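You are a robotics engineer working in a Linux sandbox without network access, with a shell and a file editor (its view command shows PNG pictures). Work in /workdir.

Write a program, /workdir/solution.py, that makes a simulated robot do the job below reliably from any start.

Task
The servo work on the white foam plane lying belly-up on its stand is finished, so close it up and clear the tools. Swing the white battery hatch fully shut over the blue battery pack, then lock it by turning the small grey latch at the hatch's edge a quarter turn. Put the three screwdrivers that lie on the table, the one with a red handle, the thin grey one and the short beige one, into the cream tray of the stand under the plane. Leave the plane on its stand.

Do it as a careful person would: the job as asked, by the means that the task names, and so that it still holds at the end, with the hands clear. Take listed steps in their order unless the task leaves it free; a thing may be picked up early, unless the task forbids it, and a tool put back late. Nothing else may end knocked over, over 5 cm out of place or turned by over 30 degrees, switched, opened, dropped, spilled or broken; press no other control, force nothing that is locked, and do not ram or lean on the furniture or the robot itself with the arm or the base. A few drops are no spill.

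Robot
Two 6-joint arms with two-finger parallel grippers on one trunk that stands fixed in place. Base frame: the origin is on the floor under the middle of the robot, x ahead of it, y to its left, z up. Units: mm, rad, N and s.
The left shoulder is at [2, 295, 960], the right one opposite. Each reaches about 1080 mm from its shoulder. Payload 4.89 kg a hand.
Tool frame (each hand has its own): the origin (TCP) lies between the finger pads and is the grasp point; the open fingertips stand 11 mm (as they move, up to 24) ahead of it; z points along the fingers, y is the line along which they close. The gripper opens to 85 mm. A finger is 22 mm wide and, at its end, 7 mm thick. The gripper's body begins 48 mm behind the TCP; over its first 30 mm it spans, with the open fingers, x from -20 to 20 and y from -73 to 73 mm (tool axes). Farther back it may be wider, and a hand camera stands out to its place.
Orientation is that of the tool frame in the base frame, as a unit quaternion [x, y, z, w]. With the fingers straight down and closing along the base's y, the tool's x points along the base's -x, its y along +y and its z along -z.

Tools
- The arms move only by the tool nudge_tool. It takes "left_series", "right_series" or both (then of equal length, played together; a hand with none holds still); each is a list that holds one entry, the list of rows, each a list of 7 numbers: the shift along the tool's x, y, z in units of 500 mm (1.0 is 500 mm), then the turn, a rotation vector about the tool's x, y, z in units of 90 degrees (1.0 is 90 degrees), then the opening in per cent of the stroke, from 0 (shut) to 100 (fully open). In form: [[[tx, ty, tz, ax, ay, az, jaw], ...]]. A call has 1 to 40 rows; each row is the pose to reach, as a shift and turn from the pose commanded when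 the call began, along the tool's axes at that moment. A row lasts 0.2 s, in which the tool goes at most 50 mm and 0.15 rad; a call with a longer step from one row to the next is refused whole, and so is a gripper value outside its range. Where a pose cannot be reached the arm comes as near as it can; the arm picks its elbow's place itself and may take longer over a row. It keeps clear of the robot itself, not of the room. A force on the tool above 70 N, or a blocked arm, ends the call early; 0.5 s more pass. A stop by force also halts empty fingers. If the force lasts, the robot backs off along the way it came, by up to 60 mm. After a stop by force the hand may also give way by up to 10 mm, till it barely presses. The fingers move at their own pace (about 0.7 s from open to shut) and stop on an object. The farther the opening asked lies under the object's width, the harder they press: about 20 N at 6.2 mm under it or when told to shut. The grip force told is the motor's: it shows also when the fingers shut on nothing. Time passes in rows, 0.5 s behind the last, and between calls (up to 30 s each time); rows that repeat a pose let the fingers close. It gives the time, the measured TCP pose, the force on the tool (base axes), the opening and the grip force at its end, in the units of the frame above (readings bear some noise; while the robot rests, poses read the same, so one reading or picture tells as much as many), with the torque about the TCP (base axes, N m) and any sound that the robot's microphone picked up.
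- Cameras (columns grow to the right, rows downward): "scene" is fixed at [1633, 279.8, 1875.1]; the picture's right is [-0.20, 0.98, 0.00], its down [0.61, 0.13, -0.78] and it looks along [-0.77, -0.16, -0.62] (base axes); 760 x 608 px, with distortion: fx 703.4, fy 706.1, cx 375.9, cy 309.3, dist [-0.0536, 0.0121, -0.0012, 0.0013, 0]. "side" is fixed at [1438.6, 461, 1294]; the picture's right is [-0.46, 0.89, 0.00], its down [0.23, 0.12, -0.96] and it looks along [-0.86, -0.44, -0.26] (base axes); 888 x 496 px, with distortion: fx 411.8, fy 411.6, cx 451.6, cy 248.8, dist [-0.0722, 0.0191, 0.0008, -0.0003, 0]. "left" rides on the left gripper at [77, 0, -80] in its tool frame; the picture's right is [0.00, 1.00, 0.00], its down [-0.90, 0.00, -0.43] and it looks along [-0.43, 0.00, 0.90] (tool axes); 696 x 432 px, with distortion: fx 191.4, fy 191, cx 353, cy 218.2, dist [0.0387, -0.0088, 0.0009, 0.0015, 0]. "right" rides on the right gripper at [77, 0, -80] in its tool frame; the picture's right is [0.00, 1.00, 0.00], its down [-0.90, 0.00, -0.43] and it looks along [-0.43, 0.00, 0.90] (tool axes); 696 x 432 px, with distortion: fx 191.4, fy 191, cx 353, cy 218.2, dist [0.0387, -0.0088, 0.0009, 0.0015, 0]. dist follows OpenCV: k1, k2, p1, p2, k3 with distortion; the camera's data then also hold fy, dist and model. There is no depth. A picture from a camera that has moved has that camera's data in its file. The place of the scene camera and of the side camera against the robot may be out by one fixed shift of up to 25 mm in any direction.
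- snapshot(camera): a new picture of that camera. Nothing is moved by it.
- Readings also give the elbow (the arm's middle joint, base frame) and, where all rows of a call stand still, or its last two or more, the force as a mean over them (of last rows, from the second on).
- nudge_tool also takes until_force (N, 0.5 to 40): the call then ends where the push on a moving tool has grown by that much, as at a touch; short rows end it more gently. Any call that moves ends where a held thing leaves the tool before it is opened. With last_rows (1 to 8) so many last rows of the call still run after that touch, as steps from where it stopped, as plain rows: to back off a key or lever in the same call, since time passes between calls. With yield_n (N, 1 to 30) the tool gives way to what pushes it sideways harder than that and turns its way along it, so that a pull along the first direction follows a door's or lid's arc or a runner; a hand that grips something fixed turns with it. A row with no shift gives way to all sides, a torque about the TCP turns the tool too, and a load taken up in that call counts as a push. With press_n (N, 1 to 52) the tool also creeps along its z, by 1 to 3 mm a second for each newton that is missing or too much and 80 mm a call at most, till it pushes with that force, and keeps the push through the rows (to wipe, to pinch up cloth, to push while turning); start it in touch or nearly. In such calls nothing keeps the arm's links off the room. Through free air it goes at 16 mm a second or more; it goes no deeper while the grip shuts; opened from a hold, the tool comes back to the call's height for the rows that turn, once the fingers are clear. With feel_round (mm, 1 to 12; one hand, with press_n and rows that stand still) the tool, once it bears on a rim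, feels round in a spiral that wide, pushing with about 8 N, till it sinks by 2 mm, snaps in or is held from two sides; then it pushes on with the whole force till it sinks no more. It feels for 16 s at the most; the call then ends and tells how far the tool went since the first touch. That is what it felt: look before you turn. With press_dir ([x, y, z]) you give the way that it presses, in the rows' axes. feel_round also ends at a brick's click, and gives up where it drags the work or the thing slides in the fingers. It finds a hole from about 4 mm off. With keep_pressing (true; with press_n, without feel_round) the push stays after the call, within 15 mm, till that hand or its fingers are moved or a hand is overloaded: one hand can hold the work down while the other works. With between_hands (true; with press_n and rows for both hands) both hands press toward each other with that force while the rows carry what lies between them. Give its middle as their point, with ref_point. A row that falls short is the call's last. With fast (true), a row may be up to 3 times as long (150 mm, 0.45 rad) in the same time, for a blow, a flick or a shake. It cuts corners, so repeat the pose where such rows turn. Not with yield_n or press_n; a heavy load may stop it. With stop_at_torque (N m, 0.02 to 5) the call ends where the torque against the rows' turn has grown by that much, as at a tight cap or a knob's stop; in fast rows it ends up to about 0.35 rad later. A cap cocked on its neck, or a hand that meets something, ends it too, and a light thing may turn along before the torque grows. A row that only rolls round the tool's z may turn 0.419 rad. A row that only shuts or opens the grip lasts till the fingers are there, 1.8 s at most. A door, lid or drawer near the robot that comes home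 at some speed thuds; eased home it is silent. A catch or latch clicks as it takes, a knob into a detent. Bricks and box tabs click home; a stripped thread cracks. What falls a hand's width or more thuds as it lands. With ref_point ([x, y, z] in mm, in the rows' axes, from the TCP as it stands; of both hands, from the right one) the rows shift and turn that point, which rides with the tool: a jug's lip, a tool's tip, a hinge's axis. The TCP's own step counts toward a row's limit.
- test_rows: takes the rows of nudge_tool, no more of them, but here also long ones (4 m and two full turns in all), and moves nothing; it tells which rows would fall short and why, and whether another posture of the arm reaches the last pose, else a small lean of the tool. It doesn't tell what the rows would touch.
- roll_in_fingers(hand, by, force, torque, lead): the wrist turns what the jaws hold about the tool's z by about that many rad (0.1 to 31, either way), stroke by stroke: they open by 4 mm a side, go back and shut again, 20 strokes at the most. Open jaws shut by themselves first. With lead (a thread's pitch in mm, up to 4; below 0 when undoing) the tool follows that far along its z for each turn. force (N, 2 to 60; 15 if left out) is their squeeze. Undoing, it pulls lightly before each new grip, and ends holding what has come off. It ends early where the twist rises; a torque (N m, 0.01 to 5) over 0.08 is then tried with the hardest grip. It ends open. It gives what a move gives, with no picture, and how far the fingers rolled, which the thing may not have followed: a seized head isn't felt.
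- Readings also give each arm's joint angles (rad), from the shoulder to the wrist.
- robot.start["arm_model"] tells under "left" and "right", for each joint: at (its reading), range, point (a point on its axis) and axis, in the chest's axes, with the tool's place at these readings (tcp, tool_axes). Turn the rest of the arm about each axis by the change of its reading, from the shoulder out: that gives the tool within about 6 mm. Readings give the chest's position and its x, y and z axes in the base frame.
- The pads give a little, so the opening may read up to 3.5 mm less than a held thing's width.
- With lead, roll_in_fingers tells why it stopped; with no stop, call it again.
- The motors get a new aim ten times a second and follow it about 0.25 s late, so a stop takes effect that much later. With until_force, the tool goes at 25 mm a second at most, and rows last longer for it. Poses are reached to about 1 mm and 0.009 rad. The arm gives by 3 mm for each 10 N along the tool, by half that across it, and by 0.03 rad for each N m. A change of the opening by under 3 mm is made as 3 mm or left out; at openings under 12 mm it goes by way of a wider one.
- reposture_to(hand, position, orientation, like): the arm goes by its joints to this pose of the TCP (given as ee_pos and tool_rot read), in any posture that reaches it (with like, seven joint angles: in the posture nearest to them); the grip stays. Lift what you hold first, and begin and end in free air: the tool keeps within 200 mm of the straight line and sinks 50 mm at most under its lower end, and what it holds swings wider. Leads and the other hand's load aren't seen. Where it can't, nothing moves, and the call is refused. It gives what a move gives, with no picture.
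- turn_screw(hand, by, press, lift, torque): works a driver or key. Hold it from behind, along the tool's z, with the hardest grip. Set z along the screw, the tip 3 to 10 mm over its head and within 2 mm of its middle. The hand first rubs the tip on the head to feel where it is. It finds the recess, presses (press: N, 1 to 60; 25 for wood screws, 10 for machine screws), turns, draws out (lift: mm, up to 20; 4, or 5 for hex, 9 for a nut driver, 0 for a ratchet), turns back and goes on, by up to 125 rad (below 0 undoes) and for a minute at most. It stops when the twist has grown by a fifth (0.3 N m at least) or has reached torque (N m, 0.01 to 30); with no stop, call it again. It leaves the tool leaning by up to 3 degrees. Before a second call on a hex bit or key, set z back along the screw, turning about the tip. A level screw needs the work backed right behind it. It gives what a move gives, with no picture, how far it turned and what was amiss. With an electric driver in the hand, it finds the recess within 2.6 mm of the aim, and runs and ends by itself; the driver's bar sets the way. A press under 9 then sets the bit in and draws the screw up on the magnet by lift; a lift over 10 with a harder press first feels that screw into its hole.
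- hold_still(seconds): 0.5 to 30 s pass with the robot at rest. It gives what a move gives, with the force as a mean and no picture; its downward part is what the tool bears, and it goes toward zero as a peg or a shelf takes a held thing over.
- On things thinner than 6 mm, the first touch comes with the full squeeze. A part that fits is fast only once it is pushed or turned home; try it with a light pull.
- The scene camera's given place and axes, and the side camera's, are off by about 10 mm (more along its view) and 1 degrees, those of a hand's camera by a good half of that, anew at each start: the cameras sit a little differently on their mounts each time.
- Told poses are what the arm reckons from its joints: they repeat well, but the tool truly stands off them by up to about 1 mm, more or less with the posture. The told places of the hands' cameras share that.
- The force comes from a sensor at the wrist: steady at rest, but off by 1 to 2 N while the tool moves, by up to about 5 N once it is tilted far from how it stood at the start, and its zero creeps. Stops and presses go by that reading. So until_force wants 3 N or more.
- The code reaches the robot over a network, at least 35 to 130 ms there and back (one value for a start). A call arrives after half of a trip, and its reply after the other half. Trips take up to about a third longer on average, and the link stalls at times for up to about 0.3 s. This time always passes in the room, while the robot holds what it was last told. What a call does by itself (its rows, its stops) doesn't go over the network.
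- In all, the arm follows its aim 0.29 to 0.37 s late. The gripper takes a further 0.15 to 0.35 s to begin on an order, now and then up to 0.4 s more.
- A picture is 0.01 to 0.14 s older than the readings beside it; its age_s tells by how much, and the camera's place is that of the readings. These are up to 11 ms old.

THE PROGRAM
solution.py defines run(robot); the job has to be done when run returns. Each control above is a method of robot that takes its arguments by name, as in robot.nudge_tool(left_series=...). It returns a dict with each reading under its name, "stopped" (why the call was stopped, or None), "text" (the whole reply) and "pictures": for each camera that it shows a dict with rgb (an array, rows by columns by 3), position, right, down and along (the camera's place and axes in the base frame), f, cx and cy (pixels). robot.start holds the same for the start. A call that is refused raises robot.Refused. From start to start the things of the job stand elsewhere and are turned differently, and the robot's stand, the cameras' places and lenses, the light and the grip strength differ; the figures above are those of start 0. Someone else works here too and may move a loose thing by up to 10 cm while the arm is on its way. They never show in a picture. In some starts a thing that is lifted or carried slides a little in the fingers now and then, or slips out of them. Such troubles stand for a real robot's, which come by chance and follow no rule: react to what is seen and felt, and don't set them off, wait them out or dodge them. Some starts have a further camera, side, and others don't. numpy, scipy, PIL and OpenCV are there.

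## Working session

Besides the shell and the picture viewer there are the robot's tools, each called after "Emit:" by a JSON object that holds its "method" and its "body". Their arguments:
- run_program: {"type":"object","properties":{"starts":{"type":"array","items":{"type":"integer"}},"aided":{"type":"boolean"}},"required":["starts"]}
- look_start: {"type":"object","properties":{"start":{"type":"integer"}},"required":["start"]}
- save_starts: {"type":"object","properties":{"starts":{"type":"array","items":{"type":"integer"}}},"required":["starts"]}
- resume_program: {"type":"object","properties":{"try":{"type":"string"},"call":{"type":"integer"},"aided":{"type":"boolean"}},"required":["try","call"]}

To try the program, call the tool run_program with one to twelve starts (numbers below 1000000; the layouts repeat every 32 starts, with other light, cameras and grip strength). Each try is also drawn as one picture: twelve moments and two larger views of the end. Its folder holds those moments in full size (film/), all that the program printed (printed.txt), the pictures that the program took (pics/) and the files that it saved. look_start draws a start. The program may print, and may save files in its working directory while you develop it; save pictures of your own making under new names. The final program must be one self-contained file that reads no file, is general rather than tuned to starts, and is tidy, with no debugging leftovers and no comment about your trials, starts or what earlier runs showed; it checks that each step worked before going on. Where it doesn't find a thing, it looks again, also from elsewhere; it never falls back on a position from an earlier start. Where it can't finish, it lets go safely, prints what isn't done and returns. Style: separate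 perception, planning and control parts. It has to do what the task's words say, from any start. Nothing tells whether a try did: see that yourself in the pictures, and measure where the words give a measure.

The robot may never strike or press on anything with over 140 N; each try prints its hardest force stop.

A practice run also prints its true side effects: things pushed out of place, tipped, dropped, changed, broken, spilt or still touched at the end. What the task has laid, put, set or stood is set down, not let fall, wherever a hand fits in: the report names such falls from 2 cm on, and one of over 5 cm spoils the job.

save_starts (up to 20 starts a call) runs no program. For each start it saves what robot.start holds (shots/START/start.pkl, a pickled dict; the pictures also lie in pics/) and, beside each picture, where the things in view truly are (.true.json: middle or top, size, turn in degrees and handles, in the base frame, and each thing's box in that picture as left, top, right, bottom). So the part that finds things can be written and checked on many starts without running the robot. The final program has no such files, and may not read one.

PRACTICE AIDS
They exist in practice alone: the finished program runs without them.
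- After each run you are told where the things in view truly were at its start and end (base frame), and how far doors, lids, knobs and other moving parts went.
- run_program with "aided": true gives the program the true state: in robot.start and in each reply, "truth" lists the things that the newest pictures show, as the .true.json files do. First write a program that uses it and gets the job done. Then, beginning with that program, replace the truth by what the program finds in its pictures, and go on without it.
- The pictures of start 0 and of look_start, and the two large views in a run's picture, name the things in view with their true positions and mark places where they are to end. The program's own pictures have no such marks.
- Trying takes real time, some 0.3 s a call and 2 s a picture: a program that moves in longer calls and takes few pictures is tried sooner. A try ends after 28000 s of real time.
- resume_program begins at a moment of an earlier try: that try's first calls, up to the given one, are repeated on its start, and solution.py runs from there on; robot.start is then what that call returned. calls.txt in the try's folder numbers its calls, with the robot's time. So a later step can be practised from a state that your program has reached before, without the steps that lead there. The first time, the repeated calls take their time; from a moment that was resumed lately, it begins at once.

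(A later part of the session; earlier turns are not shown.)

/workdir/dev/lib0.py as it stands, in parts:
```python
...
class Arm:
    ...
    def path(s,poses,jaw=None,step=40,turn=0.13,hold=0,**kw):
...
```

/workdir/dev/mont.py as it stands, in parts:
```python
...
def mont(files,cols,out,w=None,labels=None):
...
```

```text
truly, at the start (base frame, mm): battery hatch middle [721.0, -140.0, 1166.0], turned to 80.0 degrees (shut 0.0, open 165.0); hatch latch middle [650.0, -86.0, 1131.0], turned to 90.0 degrees (shut 0.0, open 90.0); flat screwdriver middle [846.0, 309.0, 770.0], turned -19.0 degrees; parts tray middle [741.0, -72.0, 797.0], turned 168.0 degrees; fine screwdriver middle [716.0, 232.0, 768.0], turned 135.0 degrees; pocket screwdriver middle [640.0, 166.0, 766.0], turned 135.0 degrees; elevator link adjuster middle [246.0, -55.0, 1092.0], turned to 360.0 degrees (shut 0.0, open 1080.0); right main wheel middle [646.0, 38.0, 1200.0], turned to -0.2 degrees (shut 0.0, open 360.0); elevator middle [209.0, -11.0, 1068.0], turned to 3.0 degrees (shut 0.0, open 30.0); rudder middle [181.0, -3.0, 976.0], turned to -3.0 degrees (shut 0.0, open 35.0)
truly, at the end (base frame, mm): battery hatch middle [727.0, -101.0, 1121.0], turned to -0.0 degrees (shut 0.0, open 165.0); hatch latch middle [653.0, -90.0, 1131.0], turned to 0.8 degrees (shut 0.0, open 90.0); flat screwdriver middle [680.0, -2.0, 798.0], turned -101.0 degrees; parts tray middle [740.0, -71.0, 797.0], turned 169.0 degrees; fine screwdriver middle [729.0, -7.0, 797.0], turned -101.0 degrees; pocket screwdriver middle [711.0, 18.0, 795.0], turned -102.0 degrees; left main wheel middle [603.0, -211.0, 1192.0], turned to -0.1 degrees (shut 0.0, open 360.0); right main wheel middle [646.0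, 37.0, 1200.0], turned to -0.1 degrees (shut 0.0, open 360.0); elevator trim slider middle [942.0, 111.0, 815.0], slid to 0.0 (shut -9.0, open 9.0); foam trainer plane middle [589.0, -76.0, 1037.0], turned 170.0 degrees; elevator stick middle [960.0, 80.0, 831.0], turned to -0.0 degrees (shut 0.0, open 25.0); servo tester knob middle [890.0, 390.0, 785.0], turned to -120.0 degrees (shut -120.0, open 120.0); servo horn middle [849.0, 424.0, 788.0], turned to -45.0 degrees (shut 0.0, open 60.0); transmitter power switch middle [984.0, 124.0, 814.0], slid to 11.0 (shut 0.0, open 11.0); servo tester middle [884.0, 396.0, 773.0], turned 135.0 degrees; aileron gimbal middle [960.0, 80.0, 802.0], turned to 0.0 degrees (shut 0.0, open 25.0)
truly, parts that move: battery hatch turns from 0 (shut) to 165 (open) degrees: 80 at the start, -0 to 80 on the way, -0 at the end; hatch latch turns from 0 (shut) to 90 (open) degrees: 90 at the start, 0.4 to 90 on the way, 0.8 at the end; elevator link adjuster turns from 0 (shut) to 1080 (open) degrees: 360 at the start, 360 to 360 on the way, 360 at the end; right main wheel turns from 0 (shut) to 360 (open) degrees: -0.2 at the start, -0.2 to -0.1 on the way, -0.1 at the end; elevator turns from 0 (shut) to 30 (open) degrees: 3 at the start, 3 to 3.4 on the way, 3.4 at the end; rudder turns from 0 (shut) to 35 (open) degrees: -3 at the start, -3 to -3 on the way, -3 at the end; left main wheel turns from 0 (shut) to 360 (open) degrees: -0.2 at the start, -0.2 to -0.1 on the way, -0.1 at the end; nose wheel turns from 0 (shut) to 360 (open) degrees: -0.2 at the start, -0.2 to -0.1 on the way, -0.1 at the end
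The hatch is shut and locked, and the three screwdrivers lie in the tray.

start 2260: the program ran to its end; ended at 251 s after 109 calls; force stops 0; side effects: none; picture: runs/026_start2260/film.png
truly, at the start (base frame, mm): battery hatch middle [721.0, -140.0, 1166.0], turned to 80.0 degrees (shut 0.0, open 165.0); hatch latch middle [650.0, -86.0, 1131.0], turned to 90.0 degrees (shut 0.0, open 90.0); flat screwdriver middle [762.0, 330.0, 770.0], turned 125.0 degrees; parts tray middle [741.0, -72.0, 797.0], turned 168.0 degrees; fine screwdriver middle [716.0, 232.0, 768.0], turned 135.0 degrees; pocket screwdriver middle [640.0, 166.0, 766.0], turned 135.0 degrees; left main wheel middle [603.0, -210.0, 1194.0], turned to -0.2 degrees (shut 0.0, open 360.0); elevator link adjuster middle [246.0, -55.0, 1092.0], turned to 360.0 degrees (shut 0.0, open 1080.0); right main wheel middle [646.0, 38.0, 1200.0], turned to -0.2 degrees (shut 0.0, open 360.0); elevator middle [209.0, -11.0, 1068.0], turned to 3.0 degrees (shut 0.0, open 30.0); rudder link adjuster middle [255.0, 10.0, 1033.0], turned to -360.0 degrees (shut 0.0, open 1080.0); rudder middle [181.0, -3.0, 976.0], turned to -3.0 degrees (shut 0.0, open 35.0); foam trainer plane middle [589.0, -76.0, 1037.0], turned 170.0 degrees; battery strap middle [692.0, -115.0, 1086.0], its own corners [[696.0, -130.0, 1064.0], [680.0, -127.0, 1065.0], [688.0, -88.0, 1090.0], [704.0, -91.0, 1089.0]], 79% lying open; hook-and-loop tab middle [698.0, -79.0, 1087.0], turned 170.0 degrees; battery pack middle [694.0, -108.0, 1074.0], turned 170.0 degrees
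truly, at the end (base frame, mm): battery hatch middle [727.0, -101.0, 1121.0], turned to -0.0 degrees (shut 0.0, open 165.0); hatch latch middle [653.0, -90.0, 1131.0], turned to 0.5 degrees (shut 0.0, open 90.0); flat screwdriver middle [677.0, -2.0, 798.0], turned -101.0 degrees; parts tray middle [740.0, -71.0, 797.0], turned 169.0 degrees; fine screwdriver middle [729.0, -8.0, 797.0], turned -101.0 degrees; pocket screwdriver middle [709.0, 17.0, 795.0], turned -104.0 degrees; left main wheel middle [603.0, -211.0, 1193.0], turned to -0.1 degrees (shut 0.0, open 360.0); right main wheel middle [647.0, 37.0, 1200.0], turned to -0.1 degrees (shut 0.0, open 360.0); hook-and-loop tab middle [698.0, -79.0, 1087.0], turned 170.0 degrees; elevator trim slider middle [942.0, 111.0, 815.0], slid to 0.0 (shut -9.0, open 9.0); foam trainer plane middle [590.0, -76.0, 1037.0], turned 170.0 degrees; elevator stick middle [960.0, 80.0, 831.0], turned to -0.0 degrees (shut 0.0, open 25.0); battery pack middle [695.0, -108.0, 1074.0], turned 170.0 degrees; servo tester knob middle [890.0, 390.0, 785.0], turned to -120.0 degrees (shut -120.0, open 120.0); servo horn middle [849.0, 424.0, 788.0], turned to -45.0 degrees (shut 0.0, open 60.0); transmitter power switch middle [984.0, 124.0, 814.0], slid to 11.0 (shut 0.0, open 11.0)
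truly, parts that move: battery hatch turns from 0 (shut) to 165 (open) degrees: 80 at the start, -0 to 80 on the way, -0 at the end; hatch latch turns from 0 (shut) to 90 (open) degrees: 90 at the start, 0.5 to 90 on the way, 0.5 at the end; left main wheel turns from 0 (shut) to 360 (open) degrees: -0.2 at the start, -0.2 to -0.1 on the way, -0.1 at the end; elevator link adjuster turns from 0 (shut) to 1080 (open) degrees: 360 at the start, 360 to 360 on the way, 360 at the end; right main wheel turns from 0 (shut) to 360 (open) degrees: -0.2 at the start, -0.2 to -0.1 on the way, -0.1 at the end; elevator turns from 0 (shut) to 30 (open) degrees: 3 at the start, 3 to 3.4 on the way, 3.4 at the end; rudder link adjuster turns from 0 (shut) to 1080 (open) degrees: -360 at the start, -360 to -360 on the way, -360 at the end; rudder turns from 0 (shut) to 35 (open) degrees: -3 at the start, -3 to -3 on the way, -3 at the end
The hatch is shut and locked, and the three screwdrivers lie in the tray.

start 2295: the program ran to its end; ended at 258 s after 109 calls; force stops 0; side effects: none; picture: runs/026_start2295/film.png
truly, at the start (base frame, mm): battery hatch middle [721.0, -140.0, 1166.0], turned to 80.0 degrees (shut 0.0, open 165.0); hatch latch middle [650.0, -86.0, 1131.0], turned to 90.0 degrees (shut 0.0, open 90.0); flat screwdriver middle [812.0, 256.0, 770.0], turned 140.0 degrees; parts tray middle [741.0, -72.0, 797.0], turned 168.0 degrees; fine screwdriver middle [716.0, 232.0, 768.0], turned 135.0 degrees; pocket screwdriver middle [640.0, 166.0, 766.0], turned 135.0 degrees; elevator link adjuster middle [246.0, -55.0, 1092.0], turned to 360.0 degrees (shut 0.0, open 1080.0); left main wheel middle [603.0, -210.0, 1194.0],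 turned to -0.2 degrees (shut 0.0, open 360.0); elevator middle [209.0, -11.0, 1068.0], turned to 3.0 degrees (shut 0.0, open 30.0); rudder link adjuster middle [255.0, 10.0, 1033.0], turned to -360.0 degrees (shut 0.0, open 1080.0); right main wheel middle [646.0, 38.0, 1200.0], turned to -0.2 degrees (shut 0.0, open 360.0); foam trainer plane middle [589.0, -76.0, 1037.0], turned 170.0 degrees; battery strap middle [692.0, -115.0, 1086.0], its own corners [[696.0, -130.0, 1064.0], [680.0, -127.0, 1065.0], [688.0, -88.0, 1090.0], [704.0, -91.0, 1089.0]], 79% lying open; rudder middle [181.0, -3.0, 976.0], turned to -3.0 degrees (shut 0.0, open 35.0); battery pack middle [694.0, -108.0, 1074.0], turned 170.0 degrees
truly, at the end (base frame, mm): battery hatch middle [726.0, -100.0, 1121.0], turned to -0.0 degrees (shut 0.0, open 165.0); hatch latch middle [652.0, -90.0, 1131.0], turned to 0.8 degrees (shut 0.0, open 90.0); flat screwdriver middle [679.0, 0.0, 798.0], turned -101.0 degrees; parts tray middle [739.0, -71.0, 797.0], turned 169.0 degrees; fine screwdriver middle [727.0, -8.0, 797.0], turned -101.0 degrees; pocket screwdriver middle [710.0, 16.0, 795.0], turned -103.0 degrees; left main wheel middle [602.0, -210.0, 1193.0], turned to -0.1 degrees (shut 0.0, open 360.0); right main wheel middle [645.0, 38.0, 1200.0], turned to -0.1 degrees (shut 0.0, open 360.0); elevator trim slider middle [942.0, 111.0, 815.0], slid to 0.0 (shut -9.0, open 9.0); foam trainer plane middle [588.0, -76.0, 1037.0], turned 170.0 degrees; elevator stick middle [960.0, 80.0, 831.0], turned to -0.0 degrees (shut 0.0, open 25.0); servo tester knob middle [890.0, 390.0, 785.0], turned to -120.0 degrees (shut -120.0, open 120.0); servo horn middle [849.0, 424.0, 788.0], turned to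 -45.0 degrees (shut 0.0, open 60.0); transmitter power switch middle [984.0, 124.0, 814.0], slid to 11.0 (shut 0.0, open 11.0); servo tester middle [884.0, 396.0, 773.0], turned 135.0 degrees; aileron gimbal middle [960.0, 80.0, 802.0], turned to 0.0 degrees (shut 0.0, open 25.0)
truly, parts that move: battery hatch turns from 0 (shut) to 165 (open) degrees: 80 at the start, -0 to 80 on the way, -0 at the end; hatch latch turns from 0 (shut) to 90 (open) degrees: 90 at the start, 0.8 to 90 on the way, 0.8 at the end; elevator link adjuster turns from 0 (shut) to 1080 (open) degrees: 360 at the start, 360 to 360 on the way, 360 at the end; left main wheel turns from 0 (shut) to 360 (open) degrees: -0.2 at the start, -0.2 to -0.1 on the way, -0.1 at the end; elevator turns from 0 (shut) to 30 (open) degrees: 3 at the start, 3 to 3.4 on the way, 3.4 at the end; rudder link adjuster turns from 0 (shut) to 1080 (open) degrees: -360 at the start, -360 to -360 on the way, -360 at the end; right main wheel turns from 0 (shut) to 360 (open) degrees: -0.2 at the start, -0.2 to -0.1 on the way, -0.1 at the end; rudder turns from 0 (shut) to 35 (open) degrees: -3 at the start, -3 to -3 on the way, -3 at the end
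The hatch is shut and locked, and the three screwdrivers lie in the tray.

start 2330: the program ran to its end; ended at 250 s after 109 calls; force stops 0; side effects: none; picture: runs/026_start2330/film.png
truly, at the start (base frame, mm): battery hatch middle [721.0, -140.0, 1166.0], turned to 80.0 degrees (shut 0.0, open 165.0); hatch latch middle [650.0, -86.0, 1131.0], turned to 90.0 degrees (shut 0.0, open 90.0); flat screwdriver middle [835.0, 266.0, 770.0], turned 179.0 degrees; parts tray middle [741.0, -72.0, 797.0], turned 168.0 degrees; fine screwdriver middle [716.0, 232.0, 768.0], turned 135.0 degrees; pocket screwdriver middle [640.0, 166.0, 766.0], turned 135.0 degrees; right main wheel middle [646.0, 38.0, 1200.0], turned to -0.2 degrees (shut 0.0, open 360.0); elevator link adjuster middle [246.0, -55.0, 1092.0], turned to 360.0 degrees (shut 0.0, open 1080.0); elevator middle [209.0, -11.0, 1068.0], turned to 3.0 degrees (shut 0.0, open 30.0); rudder middle [181.0, -3.0, 976.0], turned to -3.0 degrees (shut 0.0, open 35.0)
truly, at the end (base frame, mm): battery hatch middle [727.0, -100.0, 1121.0], turned to -0.0 degrees (shut 0.0, open 165.0); hatch latch middle [653.0, -90.0, 1131.0], turned to 0.4 degrees (shut 0.0, open 90.0); flat screwdriver middle [675.0, -2.0, 798.0], turned -102.0 degrees; parts tray middle [739.0, -71.0, 797.0], turned 169.0 degrees; fine screwdriver middle [723.0, -7.0, 797.0], turned -102.0 degrees; pocket screwdriver middle [706.0, 16.0, 795.0], turned -103.0 degrees; left main wheel middle [603.0, -211.0, 1193.0], turned to -0.1 degrees (shut 0.0, open 360.0); right main wheel middle [646.0, 38.0, 1200.0], turned to -0.1 degrees (shut 0.0, open 360.0); foam trainer plane middle [589.0, -76.0, 1037.0],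 turned 170.0 degrees; elevator stick middle [960.0, 80.0, 831.0], turned to -0.0 degrees (shut 0.0, open 25.0); servo tester knob middle [890.0, 390.0, 785.0], turned to -120.0 degrees (shut -120.0, open 120.0); servo horn middle [849.0, 424.0, 788.0], turned to -45.0 degrees (shut 0.0, open 60.0); transmitter power switch middle [984.0, 124.0, 814.0], slid to 11.0 (shut 0.0, open 11.0); servo tester middle [884.0, 396.0, 773.0], turned 135.0 degrees; aileron gimbal middle [960.0, 80.0, 802.0], turned to 0.0 degrees (shut 0.0, open 25.0); rudder trim slider middle [1016.0, 155.0, 815.0], slid to 0.0 (shut -9.0, open 9.0)
truly, parts that move: battery hatch turns from 0 (shut) to 165 (open) degrees: 80 at the start, -0 to 80 on the way, -0 at the end; hatch latch turns from 0 (shut) to 90 (open) degrees: 90 at the start, 0.4 to 90 on the way, 0.4 at the end; right main wheel turns from 0 (shut) to 360 (open) degrees: -0.2 at the start, -0.2 to -0.1 on the way, -0.1 at the end; elevator link adjuster turns from 0 (shut) to 1080 (open) degrees: 360 at the start, 360 to 360 on the way, 360 at the end; elevator turns from 0 (shut) to 30 (open) degrees: 3 at the start, 3 to 3.4 on the way, 3.4 at the end; rudder turns from 0 (shut) to 35 (open) degrees: -3 at the start, -3 to -3 on the way, -3 at the end; left main wheel turns from 0 (shut) to 360 (open) degrees: -0.2 at the start, -0.2 to -0.1 on the way, -0.1 at the end; nose wheel turns from 0 (shut) to 360 (open) degrees: -0.2 at the start, -0.2 to -0.1 on the way, -0.1 at the end
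The hatch is shut and locked, and the three screwdrivers lie in the tray.

start 2365: the program ran to its end; ended at 338 s after 147 calls; force stops 0; side effects: none; picture: runs/026_start2365/film.png
truly, at the start (base frame, mm): battery hatch middle [721.0, -140.0, 1166.0], turned to 80.0 degrees (shut 0.0, open 165.0); hatch latch middle [650.0, -86.0, 1131.0], turned to 90.0 degrees (shut 0.0, open 90.0); flat screwdriver middle [750.0, 319.0, 770.0], turned -59.0 degrees; parts tray middle [741.0, -72.0, 797.0], turned 168.0 degrees; fine screwdriver middle [716.0, 232.0, 768.0], turned 135.0 degrees; pocket screwdriver middle [640.0, 166.0, 766.0], turned 135.0 degrees; elevator link adjuster middle [246.0, -55.0, 1092.0], turned to 360.0 degrees (shut 0.0, open 1080.0); left main wheel middle [603.0, -210.0, 1194.0], turned to -0.2 degrees (shut 0.0, open 360.0); elevator middle [209.0, -11.0, 1068.0], turned to 3.0 degrees (shut 0.0, open 30.0); rudder link adjuster middle [255.0, 10.0, 1033.0], turned to -360.0 degrees (shut 0.0, open 1080.0); right main wheel middle [646.0, 38.0, 1200.0], turned to -0.2 degrees (shut 0.0, open 360.0); foam trainer plane middle [589.0, -76.0, 1037.0], turned 170.0 degrees; battery strap middle [692.0, -115.0, 1086.0], its own corners [[696.0, -130.0, 1064.0], [680.0, -127.0, 1065.0], [688.0, -88.0, 1090.0], [704.0, -91.0, 1089.0]], 79% lying open; rudder middle [181.0, -3.0, 976.0], turned to -3.0 degrees (shut 0.0, open 35.0); battery pack middle [694.0, -108.0, 1074.0], turned 170.0 degrees
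truly, at the end (base frame, mm): battery hatch middle [726.0, -100.0, 1121.0], turned to -0.0 degrees (shut 0.0, open 165.0); hatch latch middle [653.0, -90.0, 1131.0], turned to 0.7 degrees (shut 0.0, open 90.0); flat screwdriver middle [674.0, 0.0, 798.0], turned -104.0 degrees; parts tray middle [738.0, -70.0, 797.0], turned 169.0 degrees; fine screwdriver middle [724.0, -6.0, 797.0], turned -102.0 degrees; pocket screwdriver middle [709.0, 17.0, 795.0], turned 74.0 degrees; left main wheel middle [603.0, -210.0, 1193.0], turned to -0.1 degrees (shut 0.0, open 360.0); right main wheel middle [646.0, 38.0, 1200.0], turned to -0.1 degrees (shut 0.0, open 360.0); elevator trim slider middle [942.0, 111.0, 815.0], slid to 0.0 (shut -9.0, open 9.0); foam trainer plane middle [589.0, -76.0, 1037.0], turned 170.0 degrees; elevator stick middle [960.0, 80.0, 831.0], turned to -0.0 degrees (shut 0.0, open 25.0); battery pack middle [694.0, -108.0, 1074.0], turned 170.0 degrees; servo tester knob middle [890.0, 390.0, 785.0], turned to -120.0 degrees (shut -120.0, open 120.0); servo horn middle [849.0, 424.0, 788.0], turned to -45.0 degrees (shut 0.0, open 60.0); transmitter power switch middle [984.0, 124.0, 814.0], slid to 11.0 (shut 0.0, open 11.0); battery strap middle [692.0, -115.0, 1085.0], its own corners [[696.0, -130.0, 1064.0], [680.0, -127.0, 1065.0], [688.0, -88.0, 1090.0], [704.0, -91.0, 1089.0]], 78% lying open
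truly, parts that move: battery hatch turns from 0 (shut) to 165 (open) degrees: 80 at the start, -0 to 80 on the way, -0 at the end; hatch latch turns from 0 (shut) to 90 (open) degrees: 90 at the start, 0.7 to 90 on the way, 0.7 at the end; elevator link adjuster turns from 0 (shut) to 1080 (open) degrees: 360 at the start, 360 to 360 on the way, 360 at the end; left main wheel turns from 0 (shut) to 360 (open) degrees: -0.2 at the start, -0.2 to -0.1 on the way, -0.1 at the end; elevator turns from 0 (shut) to 30 (open) degrees: 3 at the start, 3 to 3.4 on the way, 3.4 at the end; rudder link adjuster turns from 0 (shut) to 1080 (open) degrees: -360 at the start, -360 to -360 on the way, -360 at the end; right main wheel turns from 0 (shut) to 360 (open) degrees: -0.2 at the start, -0.2 to -0.1 on the way, -0.1 at the end; rudder turns from 0 (shut) to 35 (open) degrees: -3 at the start, -3 to -3 on the way, -3 at the end
Not done: putting the short beige screwdriver into the tray: the arm has no room to take it

start 2398: the program ran to its end; ended at 251 s after 109 calls; force stops 0; side effects: none; picture: runs/026_start2398/film.png
truly, at the start (base frame, mm): battery hatch middle [686.0, -105.0, 1166.0], turned to 80.0 degrees (shut 0.0, open 165.0); hatch latch middle [615.0, -51.0, 1131.0], turned to 90.0 degrees (shut 0.0, open 90.0); flat screwdriver middle [814.0, 339.0, 770.0], turned -13.0 degrees; parts tray middle [705.0, -36.0, 797.0], turned 168.0 degrees; fine screwdriver middle [681.0, 267.0, 768.0], turned 135.0 degrees; pocket screwdriver middle [605.0, 202.0, 766.0], turned 135.0 degrees; left main wheel middle [567.0, -175.0, 1194.0], turned to -0.2 degrees (shut 0.0, open 360.0); elevator link adjuster middle [211.0,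 -20.0, 1092.0], turned to 360.0 degrees (shut 0.0, open 1080.0); right main wheel middle [611.0, 73.0, 1200.0], turned to -0.2 degrees (shut 0.0, open 360.0); rudder link adjuster middle [219.0, 45.0, 1033.0], turned to -360.0 degrees (shut 0.0, open 1080.0); elevator middle [173.0, 25.0, 1068.0], turned to 3.0 degrees (shut 0.0, open 30.0); foam trainer plane middle [554.0, -41.0, 1037.0], turned 170.0 degrees; battery strap middle [656.0, -80.0, 1086.0], its own corners [[661.0, -94.0, 1064.0], [645.0, -92.0, 1065.0], [653.0, -53.0, 1090.0], [669.0, -56.0, 1089.0]], 79% lying open; battery pack middle [659.0, -72.0, 1074.0], turned 170.0 degrees; rudder middle [146.0, 33.0, 976.0], turned to -3.0 degrees (shut 0.0, open 35.0); battery lead middle [732.0, -85.0, 1089.0]
truly, at the end (base frame, mm): battery hatch middle [691.0, -65.0, 1121.0], turned to -0.0 degrees (shut 0.0, open 165.0); hatch latch middle [617.0, -55.0, 1131.0], turned to 0.2 degrees (shut 0.0, open 90.0); flat screwdriver middle [644.0, 35.0, 798.0], turned -101.0 degrees; parts tray middle [705.0, -36.0, 797.0], turned 168.0 degrees; fine screwdriver middle [694.0, 27.0, 797.0], turned -101.0 degrees; pocket screwdriver middle [674.0, 60.0, 795.0], turned -101.0 degrees; left main wheel middle [567.0, -175.0, 1193.0], turned to -0.1 degrees (shut 0.0, open 360.0); right main wheel middle [611.0, 73.0, 1200.0], turned to -0.1 degrees (shut 0.0, open 360.0); elevator trim slider middle [907.0, 146.0, 815.0], slid to 0.0 (shut -9.0, open 9.0); foam trainer plane middle [554.0, -41.0, 1037.0], turned 170.0 degrees; elevator stick middle [925.0, 115.0, 831.0], turned to -0.0 degrees (shut 0.0, open 25.0); servo tester knob middle [855.0, 425.0, 785.0], turned to -120.0 degrees (shut -120.0, open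 120.0); servo horn middle [813.0, 459.0, 788.0], turned to -45.0 degrees (shut 0.0, open 60.0); transmitter power switch middle [949.0, 159.0, 814.0], slid to 11.0 (shut 0.0, open 11.0); servo tester middle [849.0, 431.0, 773.0], turned 135.0 degrees; aileron gimbal middle [925.0, 115.0, 802.0], turned to 0.0 degrees (shut 0.0, open 25.0)
truly, parts that move: battery hatch turns from 0 (shut) to 165 (open) degrees: 80 at the start, -0 to 80 on the way, -0 at the end; hatch latch turns from 0 (shut) to 90 (open) degrees: 90 at the start, 0.2 to 90 on the way, 0.2 at the end; left main wheel turns from 0 (shut) to 360 (open) degrees: -0.2 at the start, -0.2 to -0.1 on the way, -0.1 at the end; elevator link adjuster turns from 0 (shut) to 1080 (open) degrees: 360 at the start, 360 to 360 on the way, 360 at the end; right main wheel turns from 0 (shut) to 360 (open) degrees: -0.2 at the start, -0.2 to -0.1 on the way, -0.1 at the end; rudder link adjuster turns from 0 (shut) to 1080 (open) degrees: -360 at the start, -360 to -360 on the way, -360 at the end; elevator turns from 0 (shut) to 30 (open) degrees: 3 at the start, 3 to 3.4 on the way, 3.4 at the end; rudder turns from 0 (shut) to 35 (open) degrees: -3 at the start, -3 to -3 on the way, -3 at the end
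The hatch is shut and locked, and the three screwdrivers lie in the tray.
```

```bash
cd /workdir; for r in 2190 2365; do echo == $r; ls runs/026_start$r/pics | grep left.png | tr '\n' ' '; echo; done; cat dev/mont.py; grep -n snapshot runs/026_start2190/calls.txt | tr '\n' ' '; echo; grep -n snapshot runs/026_start2365/calls.txt | tr '\n' ' '
```

```text
== 2190
000_left.png 055_left.png 058_left.png 060_left.png 062_left.png 065_left.png 077_left.png 079_left.png 082_left.png 084_left.png 087_left.png 089_left.png 091_left.png 094_left.png 097_left.png 099_left.png 104_left.png 122_left.png 125_left.png 144_left.png 146_left.png 148_left.png 150_left.png 152_left.png 155_left.png 157_left.png 159_left.png 161_left.png 164_left.png 166_left.png 168_left.png 170_left.png 172_left.png 175_left.png 177_left.png 179_left.png 181_left.png 183_left.png 
== 2365
000_left.png 054_left.png 057_left.png 059_left.png 061_left.png 064_left.png 077_left.png 079_left.png 081_left.png 084_left.png 087_left.png 107_left.png 109_left.png 111_left.png 113_left.png 115_left.png 118_left.png 120_left.png 123_left.png 125_left.png 127_left.png 132_left.png 151_left.png 153_left.png 171_left.png 174_left.png 176_left.png 178_left.png 180_left.png 
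import cv2,numpy as np,sys
def mont(files,cols,out,w=None,labels=None):
    ims=[cv2.imread(f) if isinstance(f,str) else f for f in files]
    if w: ims=[cv2.resize(i,(w,int(i.shape[0]*w/i.shape[1])),interpolation=cv2.INTER_AREA if w<i.shape[1] else cv2.INTER_CUBIC) for i in ims]
    H=max(i.shape[0] for i in ims);W=max(i.shape[1] for i in ims)
    rows=(len(ims)+cols-1)//cols
    M=np.zeros((rows*H,cols*W,3),np.uint8)
    for k,i in enumerate(ims):
        r,c=divmod(k,cols); M[r*H:r*H+i.shape[0],c*W:c*W+i.shape[1]]=i
        if labels: cv2.putText(M,str(labels[k]),(c*W+4,r*H+18),0,0.6,(0,255,255),2)
    cv2.imwrite(out,M)
1:1 0.1 s snapshot 3:3 1.9 s snapshot 5:5 4.2 s snapshot 7:7 6.4 s snapshot 9:9 13.3 s snapshot 11:11 18.7 s snapshot 13:13 24.2 s snapshot 20:20 41.5 s snapshot 22:22 42.9 s snapshot 24:24 46.4 s snapshot 33:33 66.3 s snapshot 35:35 67.8 s snapshot 37:37 71.2 s snapshot 42:42 82.1 s snapshot 44:44 85.6 s snapshot 46:46 87.8 s snapshot 48:48 90.2 s snapshot 50:50 102.3 s snapshot 60:60 121.9 s snapshot 62:62 124.2 s snapshot 64:64 126.4 s snapshot 66:66 129.9 s snapshot 68:68 138.0 s snapshot 70:70 141.4 s snapshot 72:72 143.7 s snapshot 74:74 146.0 s snapshot 76:76 154.5 s snapshot 78:78 156.2 s snapshot 82:82 170.8 s snapshot 97:97 208.8 s snapshot 99:99 217.2 s snapshot 115:115 255.5 s snapshot 117:117 257.4 s snapshot 119:119 259.7 s snapshot 121:121 262.0 s snapshot 123:123 265.4 s snapshot 125:125 283.0 s snapshot 127:127 290.6 s snapshot 129:129 292.9 s snapshot 131:131 295.1 s snapshot 133:133 298.6 s snapshot 135:135 305.1 s snapshot 137:137 308.6 s snapshot 139:139 310.8 s snapshot 141:141 313.2 s snapshot 143:143 318.9 s snapshot 145:145 320.5 s snapshot 147:147 322.8 s snapshot 149:149 325.1 s snapshot 151:151 328.5 s snapshot 
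1:1 0.2 s snapshot 3:3 2.0 s snapshot 5:5 4.3 s snapshot 7:7 6.6 s snapshot 9:9 13.3 s snapshot 11:11 18.9 s snapshot 13:13 24.8 s snapshot 20:20 44.3 s snapshot 22:22 45.8 s snapshot 24:24 49.3 s snapshot 32:32 68.1 s snapshot 34:34 69.6 s snapshot 36:36 73.1 s snapshot 41:41 83.9 s snapshot 43:43 87.5 s snapshot 45:45 89.8 s snapshot 47:47 92.1 s snapshot 49:49 106.2 s snapshot 59:59 131.2 s snapshot 61:61 133.5 s snapshot 63:63 135.8 s snapshot 65:65 139.4 s snapshot 67:67 150.3 s snapshot 83:83 190.5 s snapshot 85:85 192.3 s snapshot 87:87 194.5 s snapshot 89:89 196.8 s snapshot 91:91 199.2 s snapshot 93:93 202.7 s snapshot 95:95 211.1 s snapshot 97:97 214.6 s snapshot 99:99 216.9 s snapshot 101:101 219.3 s snapshot 105:105 244.7 s snapshot 121:121 285.3 s snapshot 123:123 291.2 s snapshot 139:139 328.2 s snapshot 141:141 330.2 s snapshot 143:143 332.5 s snapshot 145:145 334.9 s snapshot 147:147 338.4 s snapshot 
```

```bash
cd /workdir; python3 - <<'E'
import sys; sys.path.insert(0,'dev')
from mont import mont
ks=[65,77,79,82,84,87,89,91,94]
mont([f'runs/026_start2190/pics/{k:03d}_left.png' for k in ks],3,'out/m2190.png',labels=ks)
ks=[64,77,79,81,87,107,109,111,113]
mont([f'runs/026_start2365/pics/{k:03d}_left.png' for k in ks],3,'out/m2365.png',labels=ks)
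E
```

```text
(no output)
```

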